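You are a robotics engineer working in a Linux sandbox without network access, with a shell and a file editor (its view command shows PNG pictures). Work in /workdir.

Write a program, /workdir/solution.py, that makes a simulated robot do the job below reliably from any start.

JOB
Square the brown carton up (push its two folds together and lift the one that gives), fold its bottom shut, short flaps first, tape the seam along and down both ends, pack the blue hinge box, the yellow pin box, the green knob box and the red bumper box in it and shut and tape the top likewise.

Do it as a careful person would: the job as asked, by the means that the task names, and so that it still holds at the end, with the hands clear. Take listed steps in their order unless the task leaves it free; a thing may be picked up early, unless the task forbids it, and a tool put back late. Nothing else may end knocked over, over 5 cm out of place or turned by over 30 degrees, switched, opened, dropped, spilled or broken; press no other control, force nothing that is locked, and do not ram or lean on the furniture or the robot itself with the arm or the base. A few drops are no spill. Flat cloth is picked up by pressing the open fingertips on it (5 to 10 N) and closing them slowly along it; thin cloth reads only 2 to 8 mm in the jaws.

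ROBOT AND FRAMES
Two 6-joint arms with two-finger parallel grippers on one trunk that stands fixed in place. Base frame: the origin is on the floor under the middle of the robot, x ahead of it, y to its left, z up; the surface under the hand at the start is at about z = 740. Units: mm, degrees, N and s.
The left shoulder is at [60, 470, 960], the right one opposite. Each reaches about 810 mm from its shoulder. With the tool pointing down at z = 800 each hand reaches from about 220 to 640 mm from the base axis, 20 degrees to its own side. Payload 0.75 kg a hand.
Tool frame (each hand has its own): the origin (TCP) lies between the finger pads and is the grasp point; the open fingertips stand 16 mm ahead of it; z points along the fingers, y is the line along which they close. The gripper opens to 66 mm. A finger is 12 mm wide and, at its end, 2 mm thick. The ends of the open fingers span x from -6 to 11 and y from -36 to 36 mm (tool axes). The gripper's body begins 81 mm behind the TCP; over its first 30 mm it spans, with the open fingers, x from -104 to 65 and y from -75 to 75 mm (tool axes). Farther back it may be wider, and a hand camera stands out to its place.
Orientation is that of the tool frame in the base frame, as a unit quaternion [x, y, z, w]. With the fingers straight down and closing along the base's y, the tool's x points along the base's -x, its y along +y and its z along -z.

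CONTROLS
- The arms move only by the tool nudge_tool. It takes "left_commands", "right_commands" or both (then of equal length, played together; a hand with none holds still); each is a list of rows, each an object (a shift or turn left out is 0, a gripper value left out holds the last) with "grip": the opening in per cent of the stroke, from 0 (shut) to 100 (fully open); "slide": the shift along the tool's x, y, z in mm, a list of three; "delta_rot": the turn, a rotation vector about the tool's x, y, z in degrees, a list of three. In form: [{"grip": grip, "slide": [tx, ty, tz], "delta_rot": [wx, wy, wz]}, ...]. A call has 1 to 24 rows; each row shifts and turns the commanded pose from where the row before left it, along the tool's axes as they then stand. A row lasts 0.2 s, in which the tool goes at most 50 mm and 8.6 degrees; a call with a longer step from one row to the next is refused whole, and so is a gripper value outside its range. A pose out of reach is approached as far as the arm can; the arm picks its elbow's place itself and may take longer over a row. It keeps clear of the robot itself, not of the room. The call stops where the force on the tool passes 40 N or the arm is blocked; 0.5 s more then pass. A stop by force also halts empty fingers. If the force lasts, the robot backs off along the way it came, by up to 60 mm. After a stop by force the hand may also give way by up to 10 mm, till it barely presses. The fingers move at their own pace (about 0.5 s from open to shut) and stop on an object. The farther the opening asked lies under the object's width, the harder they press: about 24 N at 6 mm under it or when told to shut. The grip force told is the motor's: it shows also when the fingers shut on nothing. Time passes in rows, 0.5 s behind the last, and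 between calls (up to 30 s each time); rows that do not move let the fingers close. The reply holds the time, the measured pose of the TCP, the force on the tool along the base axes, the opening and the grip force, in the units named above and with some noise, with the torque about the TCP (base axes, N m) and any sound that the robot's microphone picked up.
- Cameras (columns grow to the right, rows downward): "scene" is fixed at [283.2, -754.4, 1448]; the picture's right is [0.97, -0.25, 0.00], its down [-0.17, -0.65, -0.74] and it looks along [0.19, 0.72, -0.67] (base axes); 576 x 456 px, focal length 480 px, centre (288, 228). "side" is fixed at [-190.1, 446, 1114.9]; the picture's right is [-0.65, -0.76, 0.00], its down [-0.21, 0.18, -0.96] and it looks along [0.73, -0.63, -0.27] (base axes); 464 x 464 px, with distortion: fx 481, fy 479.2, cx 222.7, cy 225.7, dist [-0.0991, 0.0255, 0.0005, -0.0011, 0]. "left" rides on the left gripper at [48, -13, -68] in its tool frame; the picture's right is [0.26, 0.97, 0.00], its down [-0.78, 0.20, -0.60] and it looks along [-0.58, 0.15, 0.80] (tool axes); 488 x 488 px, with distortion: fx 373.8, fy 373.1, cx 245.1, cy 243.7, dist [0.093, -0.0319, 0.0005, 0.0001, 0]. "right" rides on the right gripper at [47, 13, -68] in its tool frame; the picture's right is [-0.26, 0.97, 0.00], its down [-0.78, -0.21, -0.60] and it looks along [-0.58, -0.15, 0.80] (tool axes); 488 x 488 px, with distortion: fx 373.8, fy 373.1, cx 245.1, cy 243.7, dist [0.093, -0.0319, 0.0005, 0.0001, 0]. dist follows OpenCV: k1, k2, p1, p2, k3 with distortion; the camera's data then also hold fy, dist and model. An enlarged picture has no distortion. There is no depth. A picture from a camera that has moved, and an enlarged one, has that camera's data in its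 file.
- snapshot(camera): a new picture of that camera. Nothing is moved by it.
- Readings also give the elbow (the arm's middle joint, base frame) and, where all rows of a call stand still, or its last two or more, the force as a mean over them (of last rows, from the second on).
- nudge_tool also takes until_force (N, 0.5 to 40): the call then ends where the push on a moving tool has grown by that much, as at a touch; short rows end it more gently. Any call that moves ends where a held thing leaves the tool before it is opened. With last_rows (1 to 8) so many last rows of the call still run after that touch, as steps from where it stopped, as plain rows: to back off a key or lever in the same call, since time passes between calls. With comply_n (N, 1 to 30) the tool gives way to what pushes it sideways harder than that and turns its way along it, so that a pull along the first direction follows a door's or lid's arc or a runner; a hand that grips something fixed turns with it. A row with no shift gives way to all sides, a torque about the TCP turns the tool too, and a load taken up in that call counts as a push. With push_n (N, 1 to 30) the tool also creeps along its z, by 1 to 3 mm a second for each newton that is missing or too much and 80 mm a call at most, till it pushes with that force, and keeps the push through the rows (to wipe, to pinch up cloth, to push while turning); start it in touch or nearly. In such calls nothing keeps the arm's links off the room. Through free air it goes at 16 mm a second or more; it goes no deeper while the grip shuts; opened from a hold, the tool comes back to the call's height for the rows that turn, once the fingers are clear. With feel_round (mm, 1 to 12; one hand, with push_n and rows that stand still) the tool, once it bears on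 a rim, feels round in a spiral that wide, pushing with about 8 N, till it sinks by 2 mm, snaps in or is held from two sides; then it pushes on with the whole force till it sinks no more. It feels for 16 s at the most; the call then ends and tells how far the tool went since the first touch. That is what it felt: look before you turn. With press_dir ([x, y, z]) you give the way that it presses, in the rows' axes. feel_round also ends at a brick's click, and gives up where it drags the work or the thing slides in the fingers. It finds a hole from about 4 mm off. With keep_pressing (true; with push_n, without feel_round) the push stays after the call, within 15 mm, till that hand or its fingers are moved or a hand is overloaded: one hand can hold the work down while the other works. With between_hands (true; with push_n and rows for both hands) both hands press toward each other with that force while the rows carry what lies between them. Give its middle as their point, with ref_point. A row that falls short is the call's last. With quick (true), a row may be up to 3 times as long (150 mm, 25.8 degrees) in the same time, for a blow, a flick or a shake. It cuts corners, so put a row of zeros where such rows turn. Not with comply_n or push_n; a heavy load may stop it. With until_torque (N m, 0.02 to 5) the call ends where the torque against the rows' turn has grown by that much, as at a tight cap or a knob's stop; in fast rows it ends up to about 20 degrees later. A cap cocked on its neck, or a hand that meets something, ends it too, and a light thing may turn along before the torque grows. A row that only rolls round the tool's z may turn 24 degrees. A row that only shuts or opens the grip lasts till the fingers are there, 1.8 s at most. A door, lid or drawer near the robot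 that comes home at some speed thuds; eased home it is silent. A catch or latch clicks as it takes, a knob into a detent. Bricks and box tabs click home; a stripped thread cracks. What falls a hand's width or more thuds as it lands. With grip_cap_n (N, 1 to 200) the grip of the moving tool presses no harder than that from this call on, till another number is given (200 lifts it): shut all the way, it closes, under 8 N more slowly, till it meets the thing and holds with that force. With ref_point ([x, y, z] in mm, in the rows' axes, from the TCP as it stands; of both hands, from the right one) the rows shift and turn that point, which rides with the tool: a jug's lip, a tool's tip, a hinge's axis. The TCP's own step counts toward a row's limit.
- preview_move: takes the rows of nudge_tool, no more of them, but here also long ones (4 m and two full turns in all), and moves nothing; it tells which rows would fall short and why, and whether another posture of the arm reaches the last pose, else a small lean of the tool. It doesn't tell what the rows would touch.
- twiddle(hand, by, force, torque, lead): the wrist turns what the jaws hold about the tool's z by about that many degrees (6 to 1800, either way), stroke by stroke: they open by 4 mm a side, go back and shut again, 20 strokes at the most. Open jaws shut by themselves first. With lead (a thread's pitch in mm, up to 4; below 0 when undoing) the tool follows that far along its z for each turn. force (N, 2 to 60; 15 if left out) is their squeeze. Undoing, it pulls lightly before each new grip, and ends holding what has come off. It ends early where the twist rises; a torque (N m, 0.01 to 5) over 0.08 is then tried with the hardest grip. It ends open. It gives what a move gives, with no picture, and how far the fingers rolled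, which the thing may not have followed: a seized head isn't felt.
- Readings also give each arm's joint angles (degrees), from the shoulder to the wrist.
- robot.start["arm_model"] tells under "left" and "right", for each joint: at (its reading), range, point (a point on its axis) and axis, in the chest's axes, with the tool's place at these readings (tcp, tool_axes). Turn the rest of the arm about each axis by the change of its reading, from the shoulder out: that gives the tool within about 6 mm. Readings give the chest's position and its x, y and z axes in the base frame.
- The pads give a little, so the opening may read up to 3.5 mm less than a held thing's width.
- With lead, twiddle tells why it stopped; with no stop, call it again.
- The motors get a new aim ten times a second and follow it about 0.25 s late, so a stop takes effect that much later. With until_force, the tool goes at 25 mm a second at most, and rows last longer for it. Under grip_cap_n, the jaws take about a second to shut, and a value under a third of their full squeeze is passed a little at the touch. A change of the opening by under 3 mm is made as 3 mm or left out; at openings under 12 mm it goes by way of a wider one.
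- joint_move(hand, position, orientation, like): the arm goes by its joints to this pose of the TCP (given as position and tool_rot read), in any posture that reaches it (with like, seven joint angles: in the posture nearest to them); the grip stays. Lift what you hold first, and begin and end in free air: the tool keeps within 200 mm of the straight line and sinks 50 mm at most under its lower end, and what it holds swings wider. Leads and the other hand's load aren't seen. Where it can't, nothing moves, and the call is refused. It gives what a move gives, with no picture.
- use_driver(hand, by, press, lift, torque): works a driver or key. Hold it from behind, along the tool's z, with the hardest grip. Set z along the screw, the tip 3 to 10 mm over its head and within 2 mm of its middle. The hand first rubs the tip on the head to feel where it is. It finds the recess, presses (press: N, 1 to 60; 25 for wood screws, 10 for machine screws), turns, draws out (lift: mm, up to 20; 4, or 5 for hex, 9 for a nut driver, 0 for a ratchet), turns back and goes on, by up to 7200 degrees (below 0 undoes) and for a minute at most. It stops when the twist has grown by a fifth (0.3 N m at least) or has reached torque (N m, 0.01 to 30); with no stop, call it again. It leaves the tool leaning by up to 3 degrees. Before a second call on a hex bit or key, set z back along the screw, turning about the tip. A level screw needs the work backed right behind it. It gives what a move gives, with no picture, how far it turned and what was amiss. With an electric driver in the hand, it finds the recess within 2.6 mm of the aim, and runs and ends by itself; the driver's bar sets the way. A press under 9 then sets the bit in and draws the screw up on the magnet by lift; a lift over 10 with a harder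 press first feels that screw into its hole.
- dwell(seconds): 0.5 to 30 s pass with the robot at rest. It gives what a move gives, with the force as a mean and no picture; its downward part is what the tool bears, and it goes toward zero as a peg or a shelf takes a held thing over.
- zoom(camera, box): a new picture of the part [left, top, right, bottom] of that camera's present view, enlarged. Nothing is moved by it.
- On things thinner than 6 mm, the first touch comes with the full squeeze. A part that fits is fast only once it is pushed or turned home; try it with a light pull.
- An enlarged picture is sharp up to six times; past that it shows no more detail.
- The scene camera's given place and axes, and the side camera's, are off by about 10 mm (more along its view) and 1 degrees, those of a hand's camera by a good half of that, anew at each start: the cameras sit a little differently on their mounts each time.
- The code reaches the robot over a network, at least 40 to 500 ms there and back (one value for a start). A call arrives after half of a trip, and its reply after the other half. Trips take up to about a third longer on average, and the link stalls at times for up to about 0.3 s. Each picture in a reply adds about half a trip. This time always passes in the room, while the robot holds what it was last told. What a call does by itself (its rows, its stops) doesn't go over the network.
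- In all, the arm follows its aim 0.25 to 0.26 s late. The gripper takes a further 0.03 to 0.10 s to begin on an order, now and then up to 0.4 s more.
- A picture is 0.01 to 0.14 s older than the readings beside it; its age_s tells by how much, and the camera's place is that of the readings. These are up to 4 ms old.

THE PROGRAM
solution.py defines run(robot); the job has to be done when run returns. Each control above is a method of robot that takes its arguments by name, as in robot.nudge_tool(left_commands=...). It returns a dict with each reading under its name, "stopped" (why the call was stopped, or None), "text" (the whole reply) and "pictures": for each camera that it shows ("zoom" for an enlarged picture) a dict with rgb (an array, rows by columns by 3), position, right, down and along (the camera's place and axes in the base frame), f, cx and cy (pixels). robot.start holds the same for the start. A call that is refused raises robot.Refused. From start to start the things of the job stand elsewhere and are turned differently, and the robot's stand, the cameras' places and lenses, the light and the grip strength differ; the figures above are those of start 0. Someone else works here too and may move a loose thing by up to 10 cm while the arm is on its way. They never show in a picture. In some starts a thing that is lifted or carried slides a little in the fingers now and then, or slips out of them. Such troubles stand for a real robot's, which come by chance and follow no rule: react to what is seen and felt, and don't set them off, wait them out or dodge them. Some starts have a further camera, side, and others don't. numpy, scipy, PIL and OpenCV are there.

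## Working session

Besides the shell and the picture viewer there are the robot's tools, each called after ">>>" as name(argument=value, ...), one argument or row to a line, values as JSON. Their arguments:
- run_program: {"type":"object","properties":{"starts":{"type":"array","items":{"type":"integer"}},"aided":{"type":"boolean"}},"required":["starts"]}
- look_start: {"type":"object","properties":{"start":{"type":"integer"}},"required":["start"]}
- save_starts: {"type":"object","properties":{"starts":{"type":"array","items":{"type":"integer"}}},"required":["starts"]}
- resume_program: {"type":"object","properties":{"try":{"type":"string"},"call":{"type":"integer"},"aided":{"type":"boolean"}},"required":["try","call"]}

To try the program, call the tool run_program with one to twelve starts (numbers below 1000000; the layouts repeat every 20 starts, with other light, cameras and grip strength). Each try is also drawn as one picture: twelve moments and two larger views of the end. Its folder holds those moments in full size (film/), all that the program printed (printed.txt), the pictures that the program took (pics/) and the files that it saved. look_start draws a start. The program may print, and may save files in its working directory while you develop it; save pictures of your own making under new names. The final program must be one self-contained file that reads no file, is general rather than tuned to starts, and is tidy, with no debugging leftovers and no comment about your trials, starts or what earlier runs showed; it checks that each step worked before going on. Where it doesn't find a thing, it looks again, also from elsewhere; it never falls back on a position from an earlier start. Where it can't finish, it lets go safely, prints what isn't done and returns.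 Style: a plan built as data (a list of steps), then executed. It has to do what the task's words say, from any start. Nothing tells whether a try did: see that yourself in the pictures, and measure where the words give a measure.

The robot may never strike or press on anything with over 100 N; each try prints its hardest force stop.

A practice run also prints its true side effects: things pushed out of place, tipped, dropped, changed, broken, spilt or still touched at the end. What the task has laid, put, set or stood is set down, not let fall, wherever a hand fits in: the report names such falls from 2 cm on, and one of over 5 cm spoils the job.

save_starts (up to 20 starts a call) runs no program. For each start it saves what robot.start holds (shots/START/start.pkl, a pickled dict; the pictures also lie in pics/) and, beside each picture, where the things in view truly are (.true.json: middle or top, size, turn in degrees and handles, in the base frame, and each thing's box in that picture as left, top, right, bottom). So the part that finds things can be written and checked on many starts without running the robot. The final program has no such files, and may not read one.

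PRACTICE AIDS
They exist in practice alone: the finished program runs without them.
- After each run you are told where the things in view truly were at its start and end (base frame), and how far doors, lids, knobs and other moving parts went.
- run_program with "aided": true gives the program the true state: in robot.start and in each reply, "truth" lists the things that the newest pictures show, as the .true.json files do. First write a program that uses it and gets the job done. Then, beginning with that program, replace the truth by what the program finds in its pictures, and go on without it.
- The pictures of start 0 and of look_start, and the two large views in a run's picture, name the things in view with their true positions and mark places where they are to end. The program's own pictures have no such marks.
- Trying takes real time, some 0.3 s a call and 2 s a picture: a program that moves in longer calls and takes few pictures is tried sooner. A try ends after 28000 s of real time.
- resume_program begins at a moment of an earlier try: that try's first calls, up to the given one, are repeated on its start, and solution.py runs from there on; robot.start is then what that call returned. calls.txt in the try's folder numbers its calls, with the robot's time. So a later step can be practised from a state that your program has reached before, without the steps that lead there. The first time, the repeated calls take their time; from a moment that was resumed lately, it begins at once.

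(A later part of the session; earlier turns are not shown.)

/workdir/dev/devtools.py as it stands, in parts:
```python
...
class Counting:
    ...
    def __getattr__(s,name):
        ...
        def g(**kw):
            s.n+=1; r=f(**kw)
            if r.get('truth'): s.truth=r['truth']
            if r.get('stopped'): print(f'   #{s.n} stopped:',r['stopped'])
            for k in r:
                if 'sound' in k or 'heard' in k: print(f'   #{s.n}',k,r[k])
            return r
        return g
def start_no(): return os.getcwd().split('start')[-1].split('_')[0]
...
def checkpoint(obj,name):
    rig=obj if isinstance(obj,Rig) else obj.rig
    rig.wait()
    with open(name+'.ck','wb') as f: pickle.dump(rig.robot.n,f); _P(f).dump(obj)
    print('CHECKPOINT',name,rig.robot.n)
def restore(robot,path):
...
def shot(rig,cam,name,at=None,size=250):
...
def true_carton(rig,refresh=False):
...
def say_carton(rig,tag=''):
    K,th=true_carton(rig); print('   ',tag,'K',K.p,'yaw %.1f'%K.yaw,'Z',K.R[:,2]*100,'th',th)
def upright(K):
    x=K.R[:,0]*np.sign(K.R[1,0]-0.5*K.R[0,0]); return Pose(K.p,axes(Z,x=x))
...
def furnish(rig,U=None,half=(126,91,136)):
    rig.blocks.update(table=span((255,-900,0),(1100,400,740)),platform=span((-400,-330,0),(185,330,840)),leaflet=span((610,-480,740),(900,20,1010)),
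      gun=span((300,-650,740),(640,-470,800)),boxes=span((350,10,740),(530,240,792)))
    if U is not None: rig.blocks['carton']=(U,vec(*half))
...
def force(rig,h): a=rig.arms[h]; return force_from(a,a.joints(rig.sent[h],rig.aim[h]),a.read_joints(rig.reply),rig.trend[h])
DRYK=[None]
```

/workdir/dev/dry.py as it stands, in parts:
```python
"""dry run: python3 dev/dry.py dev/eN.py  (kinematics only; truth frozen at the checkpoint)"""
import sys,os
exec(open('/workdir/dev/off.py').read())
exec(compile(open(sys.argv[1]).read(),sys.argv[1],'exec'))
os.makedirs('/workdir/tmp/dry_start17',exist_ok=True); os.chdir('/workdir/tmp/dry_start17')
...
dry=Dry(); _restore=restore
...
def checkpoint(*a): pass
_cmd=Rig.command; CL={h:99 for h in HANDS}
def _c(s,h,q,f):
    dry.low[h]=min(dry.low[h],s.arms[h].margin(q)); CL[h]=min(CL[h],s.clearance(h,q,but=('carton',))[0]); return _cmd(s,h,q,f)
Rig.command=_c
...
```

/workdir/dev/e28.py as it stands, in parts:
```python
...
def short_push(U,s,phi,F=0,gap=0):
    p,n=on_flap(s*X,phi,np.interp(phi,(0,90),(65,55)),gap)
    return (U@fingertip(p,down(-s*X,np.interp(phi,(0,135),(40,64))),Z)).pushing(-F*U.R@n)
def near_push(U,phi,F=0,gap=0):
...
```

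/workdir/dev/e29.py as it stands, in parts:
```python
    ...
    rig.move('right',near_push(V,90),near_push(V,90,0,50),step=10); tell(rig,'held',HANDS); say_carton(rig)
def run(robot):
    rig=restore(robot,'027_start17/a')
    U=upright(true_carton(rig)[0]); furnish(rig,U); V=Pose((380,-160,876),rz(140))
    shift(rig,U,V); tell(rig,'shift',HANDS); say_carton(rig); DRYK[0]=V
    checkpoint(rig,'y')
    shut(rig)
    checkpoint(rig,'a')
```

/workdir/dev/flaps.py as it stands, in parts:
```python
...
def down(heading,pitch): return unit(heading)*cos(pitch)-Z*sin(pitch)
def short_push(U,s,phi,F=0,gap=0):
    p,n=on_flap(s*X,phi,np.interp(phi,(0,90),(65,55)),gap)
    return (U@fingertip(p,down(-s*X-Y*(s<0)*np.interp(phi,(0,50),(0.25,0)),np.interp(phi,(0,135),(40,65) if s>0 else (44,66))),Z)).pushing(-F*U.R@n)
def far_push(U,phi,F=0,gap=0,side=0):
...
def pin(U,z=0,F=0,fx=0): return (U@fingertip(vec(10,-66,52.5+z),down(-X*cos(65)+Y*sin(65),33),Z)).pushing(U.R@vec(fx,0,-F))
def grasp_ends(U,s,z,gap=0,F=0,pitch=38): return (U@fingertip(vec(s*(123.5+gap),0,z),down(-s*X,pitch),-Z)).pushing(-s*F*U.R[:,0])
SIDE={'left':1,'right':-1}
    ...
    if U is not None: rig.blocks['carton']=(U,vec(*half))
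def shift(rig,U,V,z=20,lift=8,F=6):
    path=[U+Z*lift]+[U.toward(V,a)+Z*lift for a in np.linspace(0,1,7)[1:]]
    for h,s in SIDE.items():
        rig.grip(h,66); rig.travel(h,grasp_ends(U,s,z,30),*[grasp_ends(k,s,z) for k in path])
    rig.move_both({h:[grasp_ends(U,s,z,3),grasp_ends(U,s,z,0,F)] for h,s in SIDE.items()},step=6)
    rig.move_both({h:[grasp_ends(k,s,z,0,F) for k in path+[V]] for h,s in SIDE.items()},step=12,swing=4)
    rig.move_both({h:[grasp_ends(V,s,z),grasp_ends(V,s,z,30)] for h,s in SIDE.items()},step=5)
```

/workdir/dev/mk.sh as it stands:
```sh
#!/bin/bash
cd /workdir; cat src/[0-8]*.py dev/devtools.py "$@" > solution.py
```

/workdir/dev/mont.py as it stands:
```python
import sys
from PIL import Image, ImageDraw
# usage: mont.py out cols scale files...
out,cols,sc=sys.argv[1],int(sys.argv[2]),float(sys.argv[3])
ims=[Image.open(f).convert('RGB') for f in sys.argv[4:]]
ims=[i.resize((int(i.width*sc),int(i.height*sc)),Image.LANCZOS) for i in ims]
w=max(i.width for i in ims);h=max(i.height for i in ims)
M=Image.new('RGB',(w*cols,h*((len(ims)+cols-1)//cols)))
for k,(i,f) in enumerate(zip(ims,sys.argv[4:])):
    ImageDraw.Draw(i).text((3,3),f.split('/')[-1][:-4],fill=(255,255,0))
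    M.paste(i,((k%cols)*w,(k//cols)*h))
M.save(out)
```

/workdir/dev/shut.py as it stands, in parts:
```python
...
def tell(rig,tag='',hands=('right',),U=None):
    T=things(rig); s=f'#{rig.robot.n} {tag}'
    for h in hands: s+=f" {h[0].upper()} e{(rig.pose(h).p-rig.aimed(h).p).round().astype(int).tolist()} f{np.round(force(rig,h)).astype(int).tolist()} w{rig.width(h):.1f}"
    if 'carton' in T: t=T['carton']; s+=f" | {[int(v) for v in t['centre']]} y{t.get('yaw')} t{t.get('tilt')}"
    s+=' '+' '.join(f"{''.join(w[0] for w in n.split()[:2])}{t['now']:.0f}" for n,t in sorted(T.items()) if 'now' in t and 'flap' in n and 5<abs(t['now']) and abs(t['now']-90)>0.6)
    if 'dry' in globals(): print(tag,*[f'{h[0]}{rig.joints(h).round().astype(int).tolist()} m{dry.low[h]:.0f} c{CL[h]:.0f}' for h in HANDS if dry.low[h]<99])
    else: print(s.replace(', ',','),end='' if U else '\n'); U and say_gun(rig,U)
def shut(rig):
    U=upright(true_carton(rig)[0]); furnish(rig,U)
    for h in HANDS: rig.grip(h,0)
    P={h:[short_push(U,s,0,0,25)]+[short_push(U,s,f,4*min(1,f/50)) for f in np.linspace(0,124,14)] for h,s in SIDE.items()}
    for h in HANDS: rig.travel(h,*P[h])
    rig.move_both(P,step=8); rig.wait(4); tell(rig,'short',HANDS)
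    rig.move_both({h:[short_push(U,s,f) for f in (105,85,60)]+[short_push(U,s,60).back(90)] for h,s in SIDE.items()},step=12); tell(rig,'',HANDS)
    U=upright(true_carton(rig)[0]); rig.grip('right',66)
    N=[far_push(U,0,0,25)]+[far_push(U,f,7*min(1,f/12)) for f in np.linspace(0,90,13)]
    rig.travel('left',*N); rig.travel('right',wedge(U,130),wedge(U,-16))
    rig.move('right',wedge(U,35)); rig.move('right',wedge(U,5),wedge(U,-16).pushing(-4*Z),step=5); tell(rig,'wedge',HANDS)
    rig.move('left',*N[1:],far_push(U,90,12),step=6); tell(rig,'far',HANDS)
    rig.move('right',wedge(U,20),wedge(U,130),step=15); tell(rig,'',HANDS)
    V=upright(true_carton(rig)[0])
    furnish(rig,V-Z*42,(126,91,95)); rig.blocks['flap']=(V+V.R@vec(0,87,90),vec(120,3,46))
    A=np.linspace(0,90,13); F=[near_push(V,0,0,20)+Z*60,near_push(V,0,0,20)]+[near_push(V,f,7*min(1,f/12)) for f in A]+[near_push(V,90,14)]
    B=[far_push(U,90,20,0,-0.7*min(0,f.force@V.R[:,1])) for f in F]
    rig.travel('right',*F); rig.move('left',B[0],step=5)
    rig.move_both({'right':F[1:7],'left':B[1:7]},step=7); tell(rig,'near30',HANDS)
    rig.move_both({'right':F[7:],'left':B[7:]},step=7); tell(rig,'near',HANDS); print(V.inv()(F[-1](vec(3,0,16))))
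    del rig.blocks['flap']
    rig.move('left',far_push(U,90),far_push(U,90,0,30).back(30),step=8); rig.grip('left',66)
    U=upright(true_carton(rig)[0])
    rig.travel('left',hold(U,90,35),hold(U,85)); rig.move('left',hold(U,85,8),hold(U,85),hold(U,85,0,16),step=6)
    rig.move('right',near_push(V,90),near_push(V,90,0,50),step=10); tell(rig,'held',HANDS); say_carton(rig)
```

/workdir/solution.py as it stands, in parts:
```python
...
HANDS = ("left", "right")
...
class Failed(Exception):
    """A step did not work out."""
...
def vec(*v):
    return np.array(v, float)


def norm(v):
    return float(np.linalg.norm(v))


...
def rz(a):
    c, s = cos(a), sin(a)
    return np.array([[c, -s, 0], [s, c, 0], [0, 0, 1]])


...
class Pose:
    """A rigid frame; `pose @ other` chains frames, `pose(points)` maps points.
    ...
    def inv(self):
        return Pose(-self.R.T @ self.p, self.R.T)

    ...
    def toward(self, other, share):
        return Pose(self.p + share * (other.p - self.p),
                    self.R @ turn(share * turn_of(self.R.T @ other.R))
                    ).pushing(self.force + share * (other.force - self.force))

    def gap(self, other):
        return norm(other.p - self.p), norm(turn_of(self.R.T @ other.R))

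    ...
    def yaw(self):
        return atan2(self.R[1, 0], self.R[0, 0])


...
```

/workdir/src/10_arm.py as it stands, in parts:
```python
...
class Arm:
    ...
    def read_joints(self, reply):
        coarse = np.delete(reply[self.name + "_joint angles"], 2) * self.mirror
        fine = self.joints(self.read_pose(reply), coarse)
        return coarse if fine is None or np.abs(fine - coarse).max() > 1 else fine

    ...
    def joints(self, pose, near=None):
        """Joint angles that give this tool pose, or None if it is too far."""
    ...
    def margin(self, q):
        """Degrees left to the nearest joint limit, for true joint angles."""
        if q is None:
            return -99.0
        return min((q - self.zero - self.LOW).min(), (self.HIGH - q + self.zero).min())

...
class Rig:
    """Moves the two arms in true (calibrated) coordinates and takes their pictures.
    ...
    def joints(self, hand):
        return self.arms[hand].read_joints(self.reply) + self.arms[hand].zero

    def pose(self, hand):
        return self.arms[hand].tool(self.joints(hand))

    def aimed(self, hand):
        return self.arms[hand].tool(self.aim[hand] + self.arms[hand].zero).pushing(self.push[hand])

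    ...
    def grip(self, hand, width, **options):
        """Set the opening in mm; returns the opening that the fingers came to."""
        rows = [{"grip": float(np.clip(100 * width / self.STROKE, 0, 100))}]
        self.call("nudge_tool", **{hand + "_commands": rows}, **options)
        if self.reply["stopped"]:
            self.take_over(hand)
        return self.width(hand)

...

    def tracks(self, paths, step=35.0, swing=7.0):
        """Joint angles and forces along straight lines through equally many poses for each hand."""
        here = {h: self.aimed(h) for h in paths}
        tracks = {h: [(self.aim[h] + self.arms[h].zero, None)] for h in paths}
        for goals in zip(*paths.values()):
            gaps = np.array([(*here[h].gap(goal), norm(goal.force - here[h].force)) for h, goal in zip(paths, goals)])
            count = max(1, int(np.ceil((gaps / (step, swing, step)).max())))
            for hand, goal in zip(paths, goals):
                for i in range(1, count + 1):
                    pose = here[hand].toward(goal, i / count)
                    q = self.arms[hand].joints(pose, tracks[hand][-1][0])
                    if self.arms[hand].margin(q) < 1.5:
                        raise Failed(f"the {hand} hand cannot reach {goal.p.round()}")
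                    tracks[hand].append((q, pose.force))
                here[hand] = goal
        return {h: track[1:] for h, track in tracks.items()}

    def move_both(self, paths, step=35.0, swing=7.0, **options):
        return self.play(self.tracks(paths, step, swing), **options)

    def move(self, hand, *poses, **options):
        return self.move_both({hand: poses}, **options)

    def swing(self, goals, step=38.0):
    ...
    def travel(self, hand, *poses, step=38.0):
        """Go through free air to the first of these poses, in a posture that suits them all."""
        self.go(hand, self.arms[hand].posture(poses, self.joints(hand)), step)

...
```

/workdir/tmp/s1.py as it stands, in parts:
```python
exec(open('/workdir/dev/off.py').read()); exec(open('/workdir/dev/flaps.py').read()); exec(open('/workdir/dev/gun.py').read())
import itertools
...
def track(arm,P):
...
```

View /workdir/tmp/a.png

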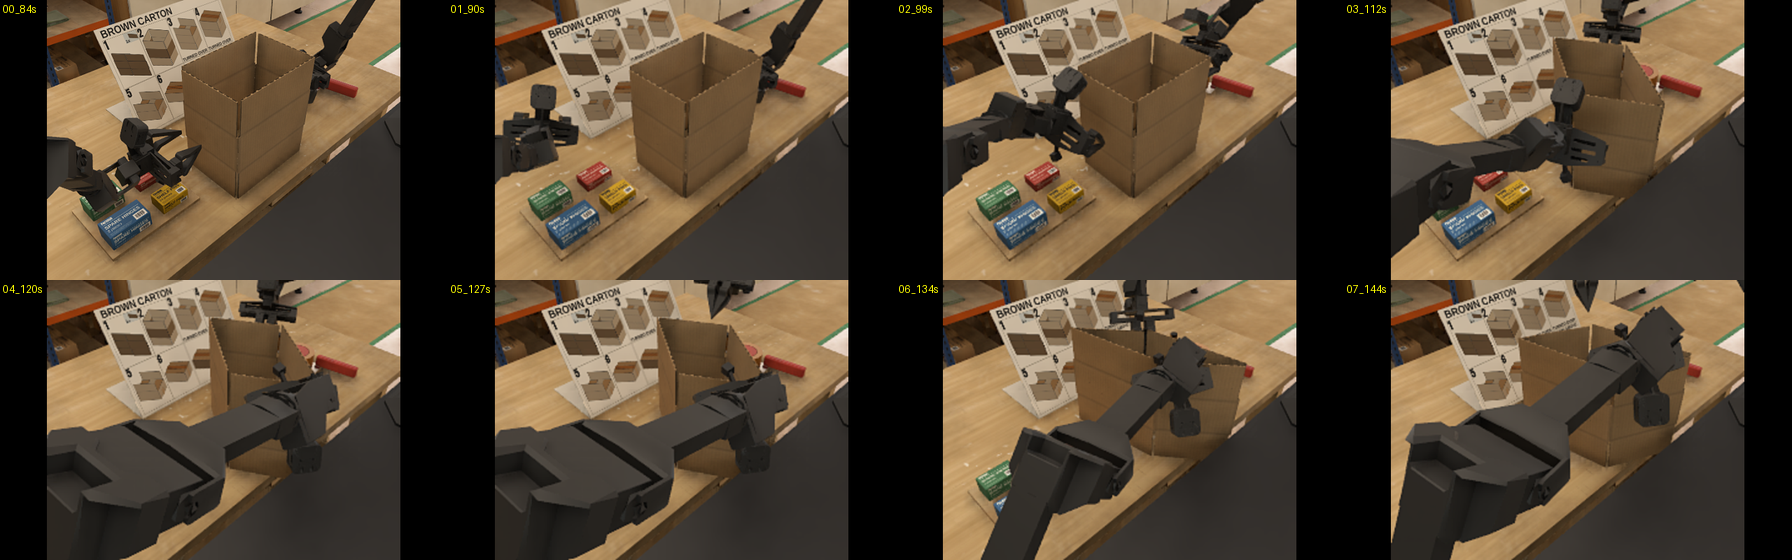

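```bash
cd /workdir && python3 - <<'EOF'
exec(open('/workdir/dev/off.py').read())
rig=restore(type('R',(),dict(start={},Refused=None))(),'043_start17/y')
for h in HANDS:
    a=rig.arms[h]; print(h,'aim',rig.aim[h],'\n  sent',a.joints(rig.sent[h],rig.aim[h]),'\n  read',a.read_joints(rig.reply), rig.reply[h+'_joint angles'],rig.sent[h].p,rig.reply[h+'_position'])
print(rig.reply['text'][:900])
EOF
```

```text
left aim [ -80.3   25.6   99.3   72.3   30.2 -100.8] 
  sent [ -80.5   23.8   99.3   72.7   30.3 -101.1] 
  read [-65.2  17.1 109.3 -57.7  -0.7  51.9] [65.2, 17.1, 0.0, 109.3, 57.7, -0.7, -51.9] [246.4 -61.5 927.1] [291.4, -26.8, 933.2]
right aim [  10.    55.    45.    41.2  112.  -119.3] 
  sent [   9.7   54.1   44.2   41.5  112.3 -119. ] 
  read [   2.9   33.    82.9   44.2   91.9 -121.4] [2.9, 33.0, 0.0, 82.9, 44.2, 91.9, -121.4] [ 512.4 -268.3  918.7] [466.9, -309.8, 922.2]
clock: 109.5
left_position: [291.4, -26.8, 933.2]
left_tool_rot: [0.44, 0.775, -0.26, 0.372]
left_wrist_force: [4.0, -7.6, -4.5]
left_mean force: [4.7, -7.21, -3.7]
left_moment: [0.04, 0.04, -0.11]
left_gripper_width: 65.9
left_grasp_force: 0.0
left_joint angles: [65.2, 17.1, 0.0, 109.3, 57.7, -0.7, -51.9]
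left_elbow: [121.1, 337.8, 1229.0]
right_position: [466.9, -309.8, 922.2]
right_tool_rot: [0.759, -0.489, -0.38, -0.202]
right_wrist_force: [-9.8, 0.2, 0.8]
right_mean force: [-9.39, 0.32, 0.63]
right_moment: [0.03, -0.04, -0.16]
right_gripper_width: 66.0
right_grasp_force: 0.0
right_joint angles: [2.9, 33.0, 0.0, 82.9, 44.2, 91.9, -121.4]
right_elbow: [273.1, -459.1, 1179.0]
chest position: [0.1, -0.1, 960.1]
chest axes: [[1.0, 0.0, 0.0], [0.0, 1.0, 0.0], [0.0, 0.0, 1.0]]
```

```bash
cd /workdir && python3 - <<'EOF'
s=open('src/10_arm.py').read()
old=s[s.index("    def tracks(self, paths"):s.index("    def move_both(")]
new='''    def tracks(self, paths, step=35.0, swing=7.0):
        """Joint angles and forces along straight lines through equally many poses for each hand."""
        here = {h: self.aimed(h) for h in paths}
        tracks = {h: [(self.aim[h] + self.arms[h].zero, None)] for h in paths}
        for goals in zip(*paths.values()):
            gaps = np.array([(*here[h].gap(goal), norm(goal.force - here[h].force)) for h, goal in zip(paths, goals)])
            done, stride = 0.0, 1 / max(1, np.ceil((gaps / (step, swing, step)).max()))
            while done < 0.9999:
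                for share in np.minimum(1, done + stride / 2 ** np.arange(6)):
                    poses = {h: here[h].toward(goal, share) for h, goal in zip(paths, goals)}
                    joints = {h: self.arms[h].joints(poses[h], tracks[h][-1][0]) for h in paths}
                    for hand, q in joints.items():
                        if self.arms[hand].margin(q) < 1.5:
                            raise Failed(f"the {hand} hand cannot reach {poses[hand].p.round()}")
                    if all(np.abs(q - tracks[h][-1][0]).max() < 11 for h, q in joints.items()):
                        break
                for hand in paths:
                    tracks[hand].append((joints[hand], poses[hand].force))
                done = share
            here = dict(zip(paths, goals))
        return {h: track[1:] for h, track in tracks.items()}

'''
s=s.replace(old,new); open('src/10_arm.py','w').write(s)
s=open('dev/devtools.py').read()
s=s.replace("""            return r
        return g""","""            odd=[l for l in r.get('text','').splitlines() if not l.startswith(('clock','left_','right_','chest','heard','truth')) and name in('nudge_tool','joint_move')]
            if odd and not r.get('stopped'): print(f'   #{s.n} text:',str(odd)[:400])
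            return r
        return g""")
open('dev/devtools.py','w').write(s)
s=open('dev/dry.py').read()
s=s.replace("dry.low[h]=min(dry.low[h],s.arms[h].margin(q));","dry.low[h]=min(dry.low[h],s.arms[h].margin(q)); SG[h]=min(SG[h],abs(q[4]));").replace("_cmd=Rig.command;","SG={h:99 for h in HANDS}; _cmd=Rig.command;")
open('dev/dry.py','w').write(s)
s=open('dev/gun.py').read()
s=s.replace("c{CL[h]:.0f}' for h in HANDS if dry.low[h]<99])","c{CL[h]:.0f} s{SG[h]:.0f}' for h in HANDS if dry.low[h]<99]); [d.update({h:99 for h in HANDS}) for d in(CL,SG,dry.low)]")
open('dev/gun.py','w').write(s)
s=open('dev/flaps.py').read()
s=s.replace("F=0,pitch=38)","F=0,pitch=55)").replace("lift=8,F=6","lift=8,F=5").replace("    rig.move_both({h:[grasp_ends(U,s,z,3)","    tell(rig,'ready',HANDS)\n    rig.move_both({h:[grasp_ends(U,s,z,3)")
open('dev/flaps.py','w').write(s)
s=open('dev/shut.py').read(); open('dev/shut.py','w').write(s[s.index('def shut(rig)'):])
s=open('dev/e29.py').read(); open('dev/e29.py','w').write(s[s.index('def run(robot)'):])
s=open('dev/dry.py').read()
s=s.replace("exec(compile(open(sys.argv[1]).read(),sys.argv[1],'exec'))","for f in sys.argv[1:]: exec(compile(open(f).read(),f,'exec'))\n_tell=tell").replace("DRYK=[None]\n","DRYK=[None]; tell=_tell\n")
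open('dev/dry.py','w').write(s)
EOF
cat > dev/x.sh <<'EOF'
#!/bin/bash
cd /workdir; F="dev/flaps.py dev/gun.py dev/shut.py $@"; python3 dev/dry.py $F && dev/mk.sh $F
EOF
chmod +x dev/x.sh; dev/x.sh dev/e29.py
```

```text
ready l[-49, 32, 79, -31, 45, 58] m24 c22 s1 r[4, 6, 120, 42, 59, -111] m31 c-31 s59
shift l[-76, 28, 86, 31, 41, -56] m34 c73 s32 r[14, 44, 57, 28, 100, -126] m26 c77 s57
short l[-70, 45, 54, 16, 58, 144] m26 c84 s39 r[24, 32, 77, 23, 84, 59] m12 c71 s84
 l[-76, 23, 71, 26, 56, 135] m26 c99 s49 r[16, 40, 40, 33, 117, 67] m10 c99 s86
wedge l[-43, 28, 79, 123, -47, 79] m38 c99 s2 r[43, 13, 99, 1, 63, -7] m11 c83 s63
far l[-55, 36, 71, 141, -41, 59] m34 c22 s41
 r[43, 9, 77, 0, 90, -7] m37 c30 s65
near30 l[-55, 36, 71, 141, -41, 59] m34 c99 s41 r[37, 15, 82, 0, 83, 77] m35 c-11 s81
near l[-55, 36, 71, 141, -41, 59] m34 c63 s41 r[38, 21, 83, 0, 76, 78] m44 c6 s76
[-45.   -0.3  52.6]
held l[-75, 32, 81, 52, 34, 109] m32 c32 s1 r[38, 19, 76, 0, 84, 78] m43 c83 s76
```

>>> resume_program(
  try="027_start17",
  call=39,
  aided=true,
)

```text
start 17: the program crashed; ended at 121 s after 14 calls; force stops 0; side effects: none; picture: runs/044_start17/film.png
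truly, at the start (base frame, mm): brown carton middle [440.0, -150.0, 742.0], turned -90.0 degrees; blue hinge box middle [395.0, 180.0, 769.0], turned -90.0 degrees; brown carton inside top [395.0, -150.0, 828.0], turned -90.0 degrees; yellow pin box middle [395.0, 65.0, 764.0], turned -90.0 degrees; green knob box middle [485.0, 180.0, 769.0], turned -90.0 degrees; red bumper box middle [485.0, 65.0, 761.0], turned -90.0 degrees; spares board middle [440.0, 125.0, 744.0], turned -90.0 degrees; brown carton left bottom flap middle [350.0, -115.0, 749.0], turned to 0.0 degrees (shut 90.0, open 0.0); brown carton front bottom flap middle [346.0, -150.0, 742.0], turned to 0.0 degrees (shut 90.0, open 0.0); brown carton left wall middle [440.0, -115.0, 749.0], turned to 2.0 degrees (shut 90.0, open 0.0); brown carton back bottom flap middle [346.0, -320.0, 752.0], turned to 0.0 degrees (shut 90.0, open 0.0); brown carton back wall middle [440.0, -320.0, 752.0], turned to 178.0 degrees (shut 90.0, open 0.0); brown carton right bottom flap middle [350.0, -355.0, 745.0], turned to -0.0 degrees (shut 90.0, open 0.0); brown carton left top flap middle [530.0, -115.0, 749.0], turned to 0.0 degrees (shut 90.0, open 0.0); brown carton front top flap middle [534.0, -150.0, 742.0], turned to 0.0 degrees (shut 90.0, open 0.0); brown carton right wall middle [440.0, -355.0, 745.0], turned to 2.0 degrees (shut 90.0, open 0.0)
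truly, at the end (base frame, mm): brown carton middle [321.0, -234.0, 876.0], turned -11.0 degrees; blue hinge box middle [395.0, 180.0, 769.0], turned -90.0 degrees; yellow pin box middle [395.0, 65.0, 764.0], turned -90.0 degrees; green knob box middle [485.0, 180.0, 769.0], turned -90.0 degrees; red bumper box middle [485.0, 65.0, 761.0], turned -90.0 degrees; brown carton left bottom flap middle [256.0, -142.0, 966.0], turned to 0.0 degrees (shut 90.0, open 0.0); brown carton right wall middle [495.0, -189.0, 876.0], turned to 61.4 degrees (shut 90.0, open 0.0); brown carton right bottom flap middle [495.0, -189.0, 966.0], turned to -0.0 degrees (shut 90.0, open 0.0); brown carton left wall middle [256.0, -142.0, 876.0], turned to 61.4 degrees (shut 90.0, open 0.0); brown carton front bottom flap middle [321.0, -233.0, 970.0], turned to 0.1 degrees (shut 90.0, open 0.0); brown carton right top flap middle [495.0, -189.0, 787.0], turned to 0.0 degrees (shut 90.0, open 0.0); brown carton back wall middle [429.0, -98.0, 876.0], turned to 118.6 degrees (shut 90.0, open 0.0); brown carton back bottom flap middle [429.0, -98.0, 970.0], turned to 0.0 degrees (shut 90.0, open 0.0); brown carton left top flap middle [256.0, -142.0, 787.0], turned to 0.0 degrees (shut 90.0, open 0.0); carton leaflet middle [720.0, -230.0, 873.0], turned -90.0 degrees; brown carton back top flap middle [429.0, -98.0, 783.0], turned to 0.1 degrees (shut 90.0, open 0.0)
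truly, parts that move: brown carton left bottom flap turns from 90 (shut) to 0 (open) degrees: 0 at the start, 0 to 0 on the way, 0 at the end; brown carton front bottom flap turns from 90 (shut) to 0 (open) degrees: 0 at the start, 0 to 0.1 on the way, 0.1 at the end; brown carton left wall turns from 90 (shut) to 0 (open) degrees: 2 at the start, 2 to 88.4 on the way, 61.4 at the end; brown carton back bottom flap turns from 90 (shut) to 0 (open) degrees: 0 at the start, 0 to 0 on the way, 0 at the end; brown carton back wall turns from 90 (shut) to 0 (open) degrees: 178 at the start, 91.6 to 178 on the way, 118.6 at the end; brown carton right bottom flap turns from 90 (shut) to 0 (open) degrees: -0 at the start, -0 to -0 on the way, -0 at the end; brown carton left top flap turns from 90 (shut) to 0 (open) degrees: 0 at the start, 0 to 0 on the way, 0 at the end; brown carton front top flap turns from 90 (shut) to 0 (open) degrees: 0 at the start, 0 to 0.4 on the way, 0.4 at the end
   #40 text: ["left joints allow a turn about the tool's z of: [200.0, -140.0]"]
   #41 text: ["left joints allow a turn about the tool's z of: [120.0, -220.0]"]
   #42 text: ["left joints allow a turn about the tool's z of: [120.0, -230.0]"]
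   #43 text: ["right joints allow a turn about the tool's z of: [140.0, -200.0]"]
   #44 text: ["right joints allow a turn about the tool's z of: [260.0, -80.0]"]
   #45 text: ["right joints allow a turn about the tool's z of: [280.0, -70.0]"]
#45 ready L e[-4,0,1] f[-5,9,6] w65.9 R e[0,-2,1] f[1,1,0] w66.0 | [299,-168,876] y-89.0 t90 
   #46 text: ["left joints allow a turn about the tool's z of: [120.0, -220.0]", "right joints allow a turn about the tool's z of: [270.0, -70.0]"]
   #47 text: ["left joints allow a turn about the tool's z of: [230.0, -120.0]", "right joints allow a turn about the tool's z of: [290.0, -50.0]"]
   #48 text: ["left joints allow a turn about the tool's z of: [230.0, -110.0]", "right joints allow a turn about the tool's z of: [290.0, -50.0]"]
#48 shift L e[0,0,-3] f[1,-2,-3] w65.9 R e[1,1,2] f[2,1,-2] w66.0 | [321,-234,876] y-11.0 t90 
     K [ 375.2 -165.8  876.3] yaw 169.4 Z [  -0.   -0. -100.] th 61.400000000000006
CHECKPOINT y 49
   #50 text: ["left joints allow a turn about the tool's z of: [230.0, -110.0]"]
   #51 text: ["right joints allow a turn about the tool's z of: [290.0, -50.0]"]
   #52 text: ["left joints allow a turn about the tool's z of: [160.0, -180.0]"]
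   #53 text: ["left joints allow a turn about the tool's z of: [70.0, -270.0]"]
Traceback (most recent call last):
  File "solution.py", line 884, in run
    shut(rig)
    ~~~~^^^^^
  File "solution.py", line 858, in shut
    for h in HANDS: rig.travel(h,*P[h])
                    ~~~~~~~~~~^^^^^^^^^
  File "solution.py", line 469, in travel
    self.go(hand, self.arms[hand].posture(poses, self.joints(hand)), step)
                  ~~~~~~~~~~~~~~~~~~~~~~~^^^^^^^^^^^^^^^^^^^^^^^^^^
  File "solution.py", line 232, in posture
    raise Failed(f"the {self.name} hand cannot reach {poses[0].p.round()}")
<run_path>.Failed: the right hand cannot reach [ 534. -199.  997.]
```

```bash
cd /workdir && sed -i "s/l.startswith(('clock','left_','right_','chest','heard','truth'))/l.startswith(('clock','left','right','chest','heard','truth'))/" dev/devtools.py && cat > dev/e30.py <<'EOF'
def st(rig,tag):
    K,th=true_carton(rig); U=upright(K)
    print(tag,'K',K.p,'yaw %.1f th %.1f'%(U.yaw,th),*[f"{h[0]} {U.inv()(rig.pose(h)(vec(3,34,16))).round()} {U.inv()(rig.pose(h)(vec(3,-34,16))).round()} f{(U.R.T@force(rig,h)).round()}" for h in HANDS])
def run(robot):
    rig=restore(robot,'027_start17/a')
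    U=upright(true_carton(rig)[0]); furnish(rig,U); V=Pose((380,-160,876),rz(140)); z=20; F=5; lift=8
    path=[U+Z*lift]+[U.toward(V,a)+Z*lift for a in np.linspace(0,1,7)[1:]]
    for h,s in SIDE.items():
        rig.grip(h,66); rig.travel(h,grasp_ends(U,s,z,30),*[grasp_ends(k,s,z) for k in path])
    rig.move_both({h:[grasp_ends(U,s,z,3),grasp_ends(U,s,z,0,F)] for h,s in SIDE.items()},step=6); st(rig,'grip')
    for k in path[:5]:
        rig.move_both({h:[grasp_ends(k,s,z,0,F)] for h,s in SIDE.items()},step=12,swing=4); st(rig,'%.0f'%k.yaw)
EOF
dev/x.sh dev/e30.py >/dev/null
```

```text
(no output)
```

>>> resume_program(
  try="027_start17",
  call=39,
  aided=true,
)

```text
start 17: the program ran to its end; ended at 109 s after 12 calls; force stops 0; side effects: spares carton right is still touched; spares carton left is still touched; picture: runs/045_start17/film.png
truly, at the start (base frame, mm): brown carton middle [440.0, -150.0, 742.0], turned -90.0 degrees; blue hinge box middle [395.0, 180.0, 769.0], turned -90.0 degrees; brown carton inside top [395.0, -150.0, 828.0], turned -90.0 degrees; yellow pin box middle [395.0, 65.0, 764.0], turned -90.0 degrees; green knob box middle [485.0, 180.0, 769.0], turned -90.0 degrees; red bumper box middle [485.0, 65.0, 761.0], turned -90.0 degrees; spares board middle [440.0, 125.0, 744.0], turned -90.0 degrees; brown carton left bottom flap middle [350.0, -115.0, 749.0], turned to 0.0 degrees (shut 90.0, open 0.0); brown carton front bottom flap middle [346.0, -150.0, 742.0], turned to 0.0 degrees (shut 90.0, open 0.0); brown carton left wall middle [440.0, -115.0, 749.0], turned to 2.0 degrees (shut 90.0, open 0.0); brown carton back bottom flap middle [346.0, -320.0, 752.0], turned to 0.0 degrees (shut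 90.0, open 0.0); brown carton back wall middle [440.0, -320.0, 752.0], turned to 178.0 degrees (shut 90.0, open 0.0); brown carton right bottom flap middle [350.0, -355.0, 745.0], turned to -0.0 degrees (shut 90.0, open 0.0); brown carton left top flap middle [530.0, -115.0, 749.0], turned to 0.0 degrees (shut 90.0, open 0.0); brown carton front top flap middle [534.0, -150.0, 742.0], turned to 0.0 degrees (shut 90.0, open 0.0); brown carton right wall middle [440.0, -355.0, 745.0], turned to 2.0 degrees (shut 90.0, open 0.0)
truly, at the end (base frame, mm): brown carton middle [288.0, -226.0, 876.0], turned -30.0 degrees; blue hinge box middle [395.0, 180.0, 769.0], turned -90.0 degrees; yellow pin box middle [395.0, 65.0, 764.0], turned -90.0 degrees; brown carton right bottom flap middle [464.0, -239.0, 966.0], turned to -0.0 degrees (shut 90.0, open 0.0); brown carton right wall middle [465.0, -239.0, 876.0], turned to 64.1 degrees (shut 90.0, open 0.0); brown carton left wall middle [255.0, -115.0, 876.0], turned to 64.2 degrees (shut 90.0, open 0.0); brown carton left bottom flap middle [255.0, -115.0, 966.0], turned to 0.0 degrees (shut 90.0, open 0.0); brown carton right top flap middle [464.0, -239.0, 787.0], turned to 0.0 degrees (shut 90.0, open 0.0); brown carton back wall middle [431.0, -128.0, 876.0], turned to 115.9 degrees (shut 90.0, open 0.0); brown carton back bottom flap middle [431.0, -128.0, 970.0], turned to 0.0 degrees (shut 90.0, open 0.0); brown carton left top flap middle [255.0, -115.0, 787.0], turned to 0.0 degrees (shut 90.0, open 0.0); brown carton front bottom flap middle [288.0, -226.0, 970.0], turned to 0.1 degrees (shut 90.0, open 0.0); brown carton back top flap middle [431.0, -128.0, 783.0], turned to 0.0 degrees (shut 90.0, open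 0.0); brown carton front top flap middle [288.0, -226.0, 783.0], turned to 0.4 degrees (shut 90.0, open 0.0); carton leaflet middle [720.0, -230.0, 873.0], turned -90.0 degrees; spares board middle [440.0, 125.0, 744.0], turned -90.0 degrees
truly, parts that move: brown carton left bottom flap turns from 90 (shut) to 0 (open) degrees: 0 at the start, 0 to 0 on the way, 0 at the end; brown carton front bottom flap turns from 90 (shut) to 0 (open) degrees: 0 at the start, 0 to 0.1 on the way, 0.1 at the end; brown carton left wall turns from 90 (shut) to 0 (open) degrees: 2 at the start, 2 to 88.4 on the way, 64.2 at the end; brown carton back bottom flap turns from 90 (shut) to 0 (open) degrees: 0 at the start, 0 to 0 on the way, 0 at the end; brown carton back wall turns from 90 (shut) to 0 (open) degrees: 178 at the start, 91.6 to 178 on the way, 115.9 at the end; brown carton right bottom flap turns from 90 (shut) to 0 (open) degrees: -0 at the start, -0 to -0 on the way, -0 at the end; brown carton left top flap turns from 90 (shut) to 0 (open) degrees: 0 at the start, 0 to 0 on the way, 0 at the end; brown carton front top flap turns from 90 (shut) to 0 (open) degrees: 0 at the start, 0 to 0.4 on the way, 0.4 at the end
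grip K [ 359.5 -174.2  876.3] yaw 110.8 th 69.7 l [ 96. -94.  24.] [120. -31.  24.] f[-2.  1.  0.] r [-109.   47.   19.] [-132.  -17.   19.] f[3. 2. 1.]
91 K [ 350.5 -174.5  876.3] yaw 116.4 th 64.7 l [  81. -104.   29.] [111. -43.  29.] f[-3. -0.  0.] r [-104.   50.   28.] [-133.  -12.   28.] f[1. 1. 0.]
99 K [ 355.2 -175.5  876.3] yaw 123.9 th 64.4 l [  85. -100.   29.] [114. -38.  29.] f[ 5. -1.  5.] r [-103.   53.   29.] [-131.   -9.   28.] f[1. 0. 0.]
107 K [ 356.  -176.2  876.3] yaw 132.3 th 64.5 l [  83. -103.   30.] [113. -42.  30.] f[ 1. -1.  0.] r [-101.   53.   29.] [-129.   -8.   29.] f[ 1.  0. -0.]
115 K [ 357.  -177.5  876.3] yaw 140.8 th 64.4 l [  82. -106.   28.] [111. -45.  28.] f[ 2. -1.  3.] r [-101.   54.   30.] [-129.   -8.   30.] f[ 1. -2. -2.]
124 K [ 359.5 -177.   876.3] yaw 149.7 th 64.2 l [  80. -108.   28.] [110. -47.  28.] f[ 4. -3.  3.] r [-98.  56.  30.] [-127.   -6.   30.] f[ 1.  0. -1.]
```

```bash
cd /workdir && python3 - <<'EOF'
s=open('dev/e30.py').read()
s=s[:s.index("    rig.move_both({h:[grasp_ends(U,s,z,3)")]+"""    st(rig,'ready')
    for g,F in((18,0),(10,0),(6,0),(3,0),(0,0),(0,1),(0,2.5),(0,5)):
        rig.move_both({h:[grasp_ends(U,s,z,g,F)] for h,s in SIDE.items()},step=6); st(rig,f'{g} {F}')
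    shot(rig,'scene','s0',U(vec(120,0,20)),130)
"""
open('dev/e30.py','w').write(s)
EOF
dev/x.sh dev/e30.py >/dev/null
```

```text
(no output)
```

>>> resume_program(
  try="027_start17",
  call=39,
  aided=true,
)

```text
start 17: the program ran to its end; ended at 110 s after 15 calls; force stops 0; side effects: spares carton right is still touched; spares carton left is still touched; picture: runs/046_start17/film.png
truly, at the start (base frame, mm): brown carton middle [440.0, -150.0, 742.0], turned -90.0 degrees; blue hinge box middle [395.0, 180.0, 769.0], turned -90.0 degrees; brown carton inside top [395.0, -150.0, 828.0], turned -90.0 degrees; yellow pin box middle [395.0, 65.0, 764.0], turned -90.0 degrees; green knob box middle [485.0, 180.0, 769.0], turned -90.0 degrees; red bumper box middle [485.0, 65.0, 761.0], turned -90.0 degrees; spares board middle [440.0, 125.0, 744.0], turned -90.0 degrees; brown carton left bottom flap middle [350.0, -115.0, 749.0], turned to 0.0 degrees (shut 90.0, open 0.0); brown carton front bottom flap middle [346.0, -150.0, 742.0], turned to 0.0 degrees (shut 90.0, open 0.0); brown carton left wall middle [440.0, -115.0, 749.0], turned to 2.0 degrees (shut 90.0, open 0.0); brown carton back bottom flap middle [346.0, -320.0, 752.0], turned to 0.0 degrees (shut 90.0, open 0.0); brown carton back wall middle [440.0, -320.0, 752.0], turned to 178.0 degrees (shut 90.0, open 0.0); brown carton right bottom flap middle [350.0, -355.0, 745.0], turned to -0.0 degrees (shut 90.0, open 0.0); brown carton left top flap middle [530.0, -115.0, 749.0], turned to 0.0 degrees (shut 90.0, open 0.0); brown carton front top flap middle [534.0, -150.0, 742.0], turned to 0.0 degrees (shut 90.0, open 0.0); brown carton right wall middle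 [440.0, -355.0, 745.0], turned to 2.0 degrees (shut 90.0, open 0.0)
truly, at the end (base frame, mm): brown carton middle [290.0, -176.0, 876.0], turned -63.0 degrees; blue hinge box middle [395.0, 180.0, 769.0], turned -90.0 degrees; brown carton inside top [367.0, -137.0, 921.0], turned -63.0 degrees; yellow pin box middle [395.0, 65.0, 764.0], turned -90.0 degrees; green knob box middle [485.0, 180.0, 769.0], turned -90.0 degrees; red bumper box middle [485.0, 65.0, 761.0], turned -90.0 degrees; brown carton right wall middle [430.0, -283.0, 876.0], turned to 64.1 degrees (shut 90.0, open 0.0); brown carton right bottom flap middle [430.0, -283.0, 966.0], turned to -0.0 degrees (shut 90.0, open 0.0); brown carton left wall middle [322.0, -65.0, 876.0], turned to 64.1 degrees (shut 90.0, open 0.0); brown carton left bottom flap middle [322.0, -65.0, 966.0], turned to 0.0 degrees (shut 90.0, open 0.0); brown carton right top flap middle [430.0, -283.0, 787.0], turned to 0.0 degrees (shut 90.0, open 0.0); brown carton left top flap middle [322.0, -65.0, 787.0], turned to 0.0 degrees (shut 90.0, open 0.0); brown carton back wall middle [463.0, -172.0, 876.0], turned to 115.9 degrees (shut 90.0, open 0.0); brown carton back bottom flap middle [463.0, -172.0, 970.0], turned to 0.0 degrees (shut 90.0, open 0.0); brown carton front bottom flap middle [290.0, -176.0, 970.0], turned to 0.1 degrees (shut 90.0, open 0.0); brown carton back top flap middle [463.0, -172.0, 783.0], turned to 0.0 degrees (shut 90.0, open 0.0)
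truly, parts that move: brown carton left bottom flap turns from 90 (shut) to 0 (open) degrees: 0 at the start, 0 to 0 on the way, 0 at the end; brown carton front bottom flap turns from 90 (shut) to 0 (open) degrees: 0 at the start, 0 to 0.1 on the way, 0.1 at the end; brown carton left wall turns from 90 (shut) to 0 (open) degrees: 2 at the start, 2 to 88.4 on the way, 64.1 at the end; brown carton back bottom flap turns from 90 (shut) to 0 (open) degrees: 0 at the start, 0 to 0 on the way, 0 at the end; brown carton back wall turns from 90 (shut) to 0 (open) degrees: 178 at the start, 91.6 to 178 on the way, 115.9 at the end; brown carton right bottom flap turns from 90 (shut) to 0 (open) degrees: -0 at the start, -0 to -0 on the way, -0 at the end; brown carton left top flap turns from 90 (shut) to 0 (open) degrees: 0 at the start, 0 to 0 on the way, 0 at the end; brown carton front top flap turns from 90 (shut) to 0 (open) degrees: 0 at the start, 0 to 0.4 on the way, 0.4 at the end
ready K [ 386.1 -168.5  876.3] yaw 91.1 th 88.3 l [149. -31.  21.] [149.  37.  21.] f[3. 1. 2.] r [-158.   34.   21.] [-159.  -34.   20.] f[ 2. -3. -2.]
18 0 K [ 386.1 -168.5  876.3] yaw 91.1 th 88.3 l [139. -34.  21.] [140.  34.  21.] f[2. 1. 0.] r [-146.   35.   21.] [-146.  -33.   21.] f[-0. -0.  3.]
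10 0 K [ 386.1 -168.5  876.3] yaw 91.1 th 88.3 l [131. -34.  21.] [131.  34.  21.] f[2. 1. 0.] r [-139.   34.   20.] [-139.  -34.   20.] f[ 1. -1.  2.]
6 0 K [ 385.8 -172.   876.3] yaw 91.7 th 88.3 l [130. -36.  22.] [131.  32.  21.] f[3. 2. 2.] r [-130.   34.   20.] [-131.  -34.   20.] f[-0.  1.  3.]
3 0 K [ 385.5 -173.8  876.3] yaw 92.1 th 88.3 l [130. -38.  21.] [131.  30.  21.] f[2. 1. 2.] r [-126.   35.   19.] [-127.  -33.   19.] f[-0.  1.  3.]
0 0 K [ 385.5 -174.   876.3] yaw 92.2 th 88.2 l [129. -41.  19.] [131.  27.  19.] f[-1.  1.  3.] r [-125.   33.   19.] [-127.  -35.   19.] f[ 3. -1. -0.]
0 1 K [ 385.5 -174.   876.3] yaw 92.3 th 88.1 l [130. -41.  19.] [131.  27.  19.] f[-4. -0.  3.] r [-125.   33.   19.] [-127.  -35.   19.] f[ 4. -1.  0.]
0 2.5 K [ 372.2 -174.2  876.3] yaw 108.2 th 71.7 l [105. -83.  21.] [125. -18.  21.] f[-3.  1.  1.] r [-110.   52.   21.] [-131.  -13.   20.] f[2. 1. 0.]
0 5 K [ 376.5 -174.   876.3] yaw 116.5 th 64.2 l [ 90. -83.  22.] [120. -22.  22.] f[-3.  0.  2.] r [-93.  72.  21.] [-122.   10.   21.] f[1. 1. 3.]
```

```bash
cd /workdir && ls runs/046_start17/film/ && python3 dev/mont.py tmp/a.png 3 1.0 runs/046_start17/s0.png $(ls runs/046_start17/film/*.png | sed -n '9p;12p')
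```

```text
00_84s.png
01_84s.png
02_91s.png
03_91s.png
04_91s.png
05_100s.png
06_100s.png
07_106s.png
08_106s.png
09_106s.png
10_110s.png
11_110s.png
```

View /workdir/tmp/a.png

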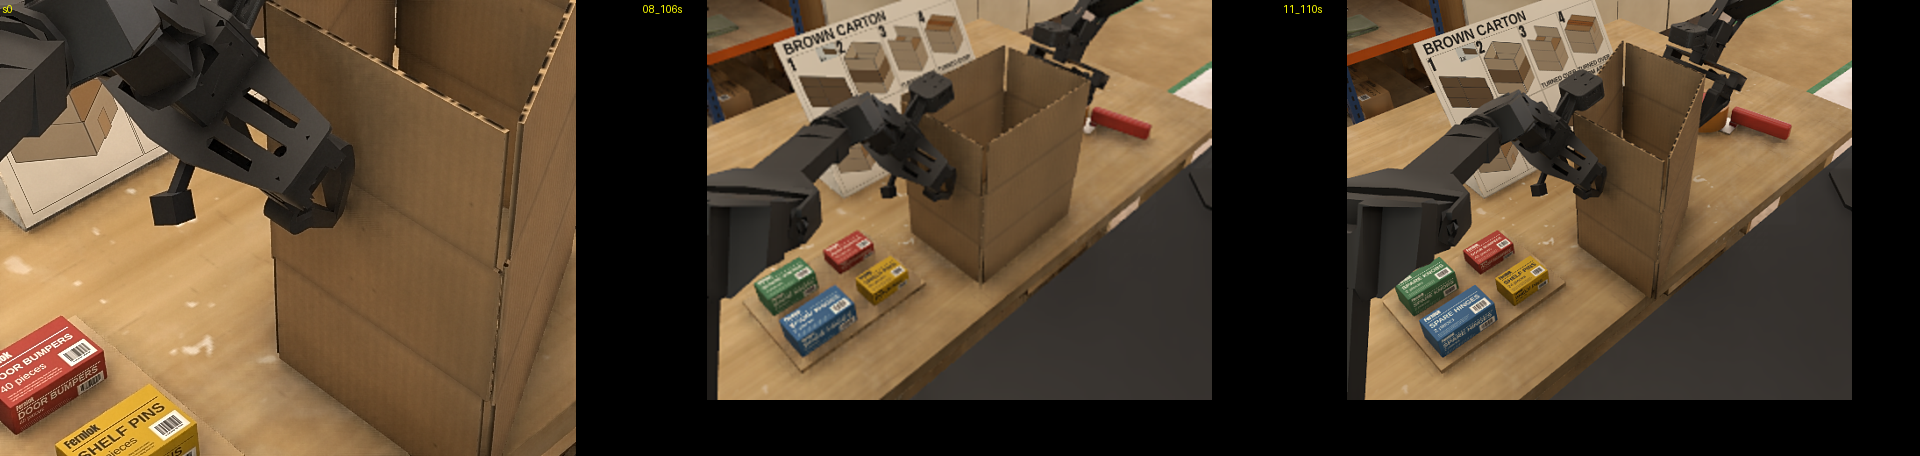

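```bash
cd /workdir
python3 - <<'EOF'
s=open('dev/flaps.py').read()
s=s.replace("down(-s*X-Y*(s<0)*np.interp(phi,(0,50),(0.25,0)),np.interp(phi,(0,135),(40,65) if s>0 else (44,66)))","down(-s*X,np.interp(phi,(0,135),(40,64)))")
s=s.replace("vec(s*(123.5+gap),0,z)","vec(s*(128+gap),0,z)")
s=s.replace("step=12,swing=4)\n","step=12,swing=4); tell(rig,'put',HANDS)\n").replace("for h,s in SIDE.items()},step=6)\n    rig.move_both({h:[grasp_ends(k,s,z,0,F) for k in path+[V]]","for h,s in SIDE.items()},step=6); say_carton(rig)\n    rig.move_both({h:[grasp_ends(k,s,z,0,F) for k in path[:2]] for h,s in SIDE.items()},step=12,swing=4); say_carton(rig)\n    rig.move_both({h:[grasp_ends(k,s,z,0,F) for k in path[2:]+[V]]")
open('dev/flaps.py','w').write(s)
s=open('dev/shut.py').read()
s=s.replace("def shut(rig):","def shorts(rig):").replace("    U=upright(true_carton(rig)[0]); rig.grip('right',66)","def shut(rig):\n    U=upright(true_carton(rig)[0]); furnish(rig,U); rig.grip('right',66); rig.grip('left',0)")
open('dev/shut.py','w').write(s)
open('dev/e29.py','w').write('''def run(robot):
    rig=restore(robot,'027_start17/a'); shorts(rig); say_carton(rig); checkpoint(rig,'s')
    U=upright(true_carton(rig)[0]); furnish(rig,U); V=Pose((380,-160,876),rz(140))
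    shift(rig,U,V); tell(rig,'shift',HANDS); say_carton(rig); DRYK[0]=V
    checkpoint(rig,'y')
    shut(rig)
    checkpoint(rig,'a')
''')
EOF
dev/x.sh dev/e29.py | tail -8
```

```text
shift l[-77, 27, 87, 32, 41, -57] m39 c71 s41 r[14, 45, 55, 28, 101, -126] m25 c74 s96
wedge l[-43, 28, 79, -57, 47, -101] m5 c59 s43 r[43, 13, 99, 1, 63, -7] m26 c82 s63
far l[-55, 36, 71, -39, 41, -121] m34 c22 s41
 r[43, 9, 77, 0, 90, -7] m37 c30 s65
near30 l[-55, 36, 71, -39, 41, -121] m34 c99 s41 r[37, 15, 82, 0, 83, 77] m35 c-11 s81
near l[-55, 36, 71, -39, 41, -121] m34 c63 s41 r[38, 21, 83, 0, 76, 78] m44 c6 s76
[-45.   -0.3  52.6]
held l[-75, 32, 81, -128, -34, -71] m21 c34 s0 r[38, 19, 76, 0, 84, 78] m43 c83 s76
```

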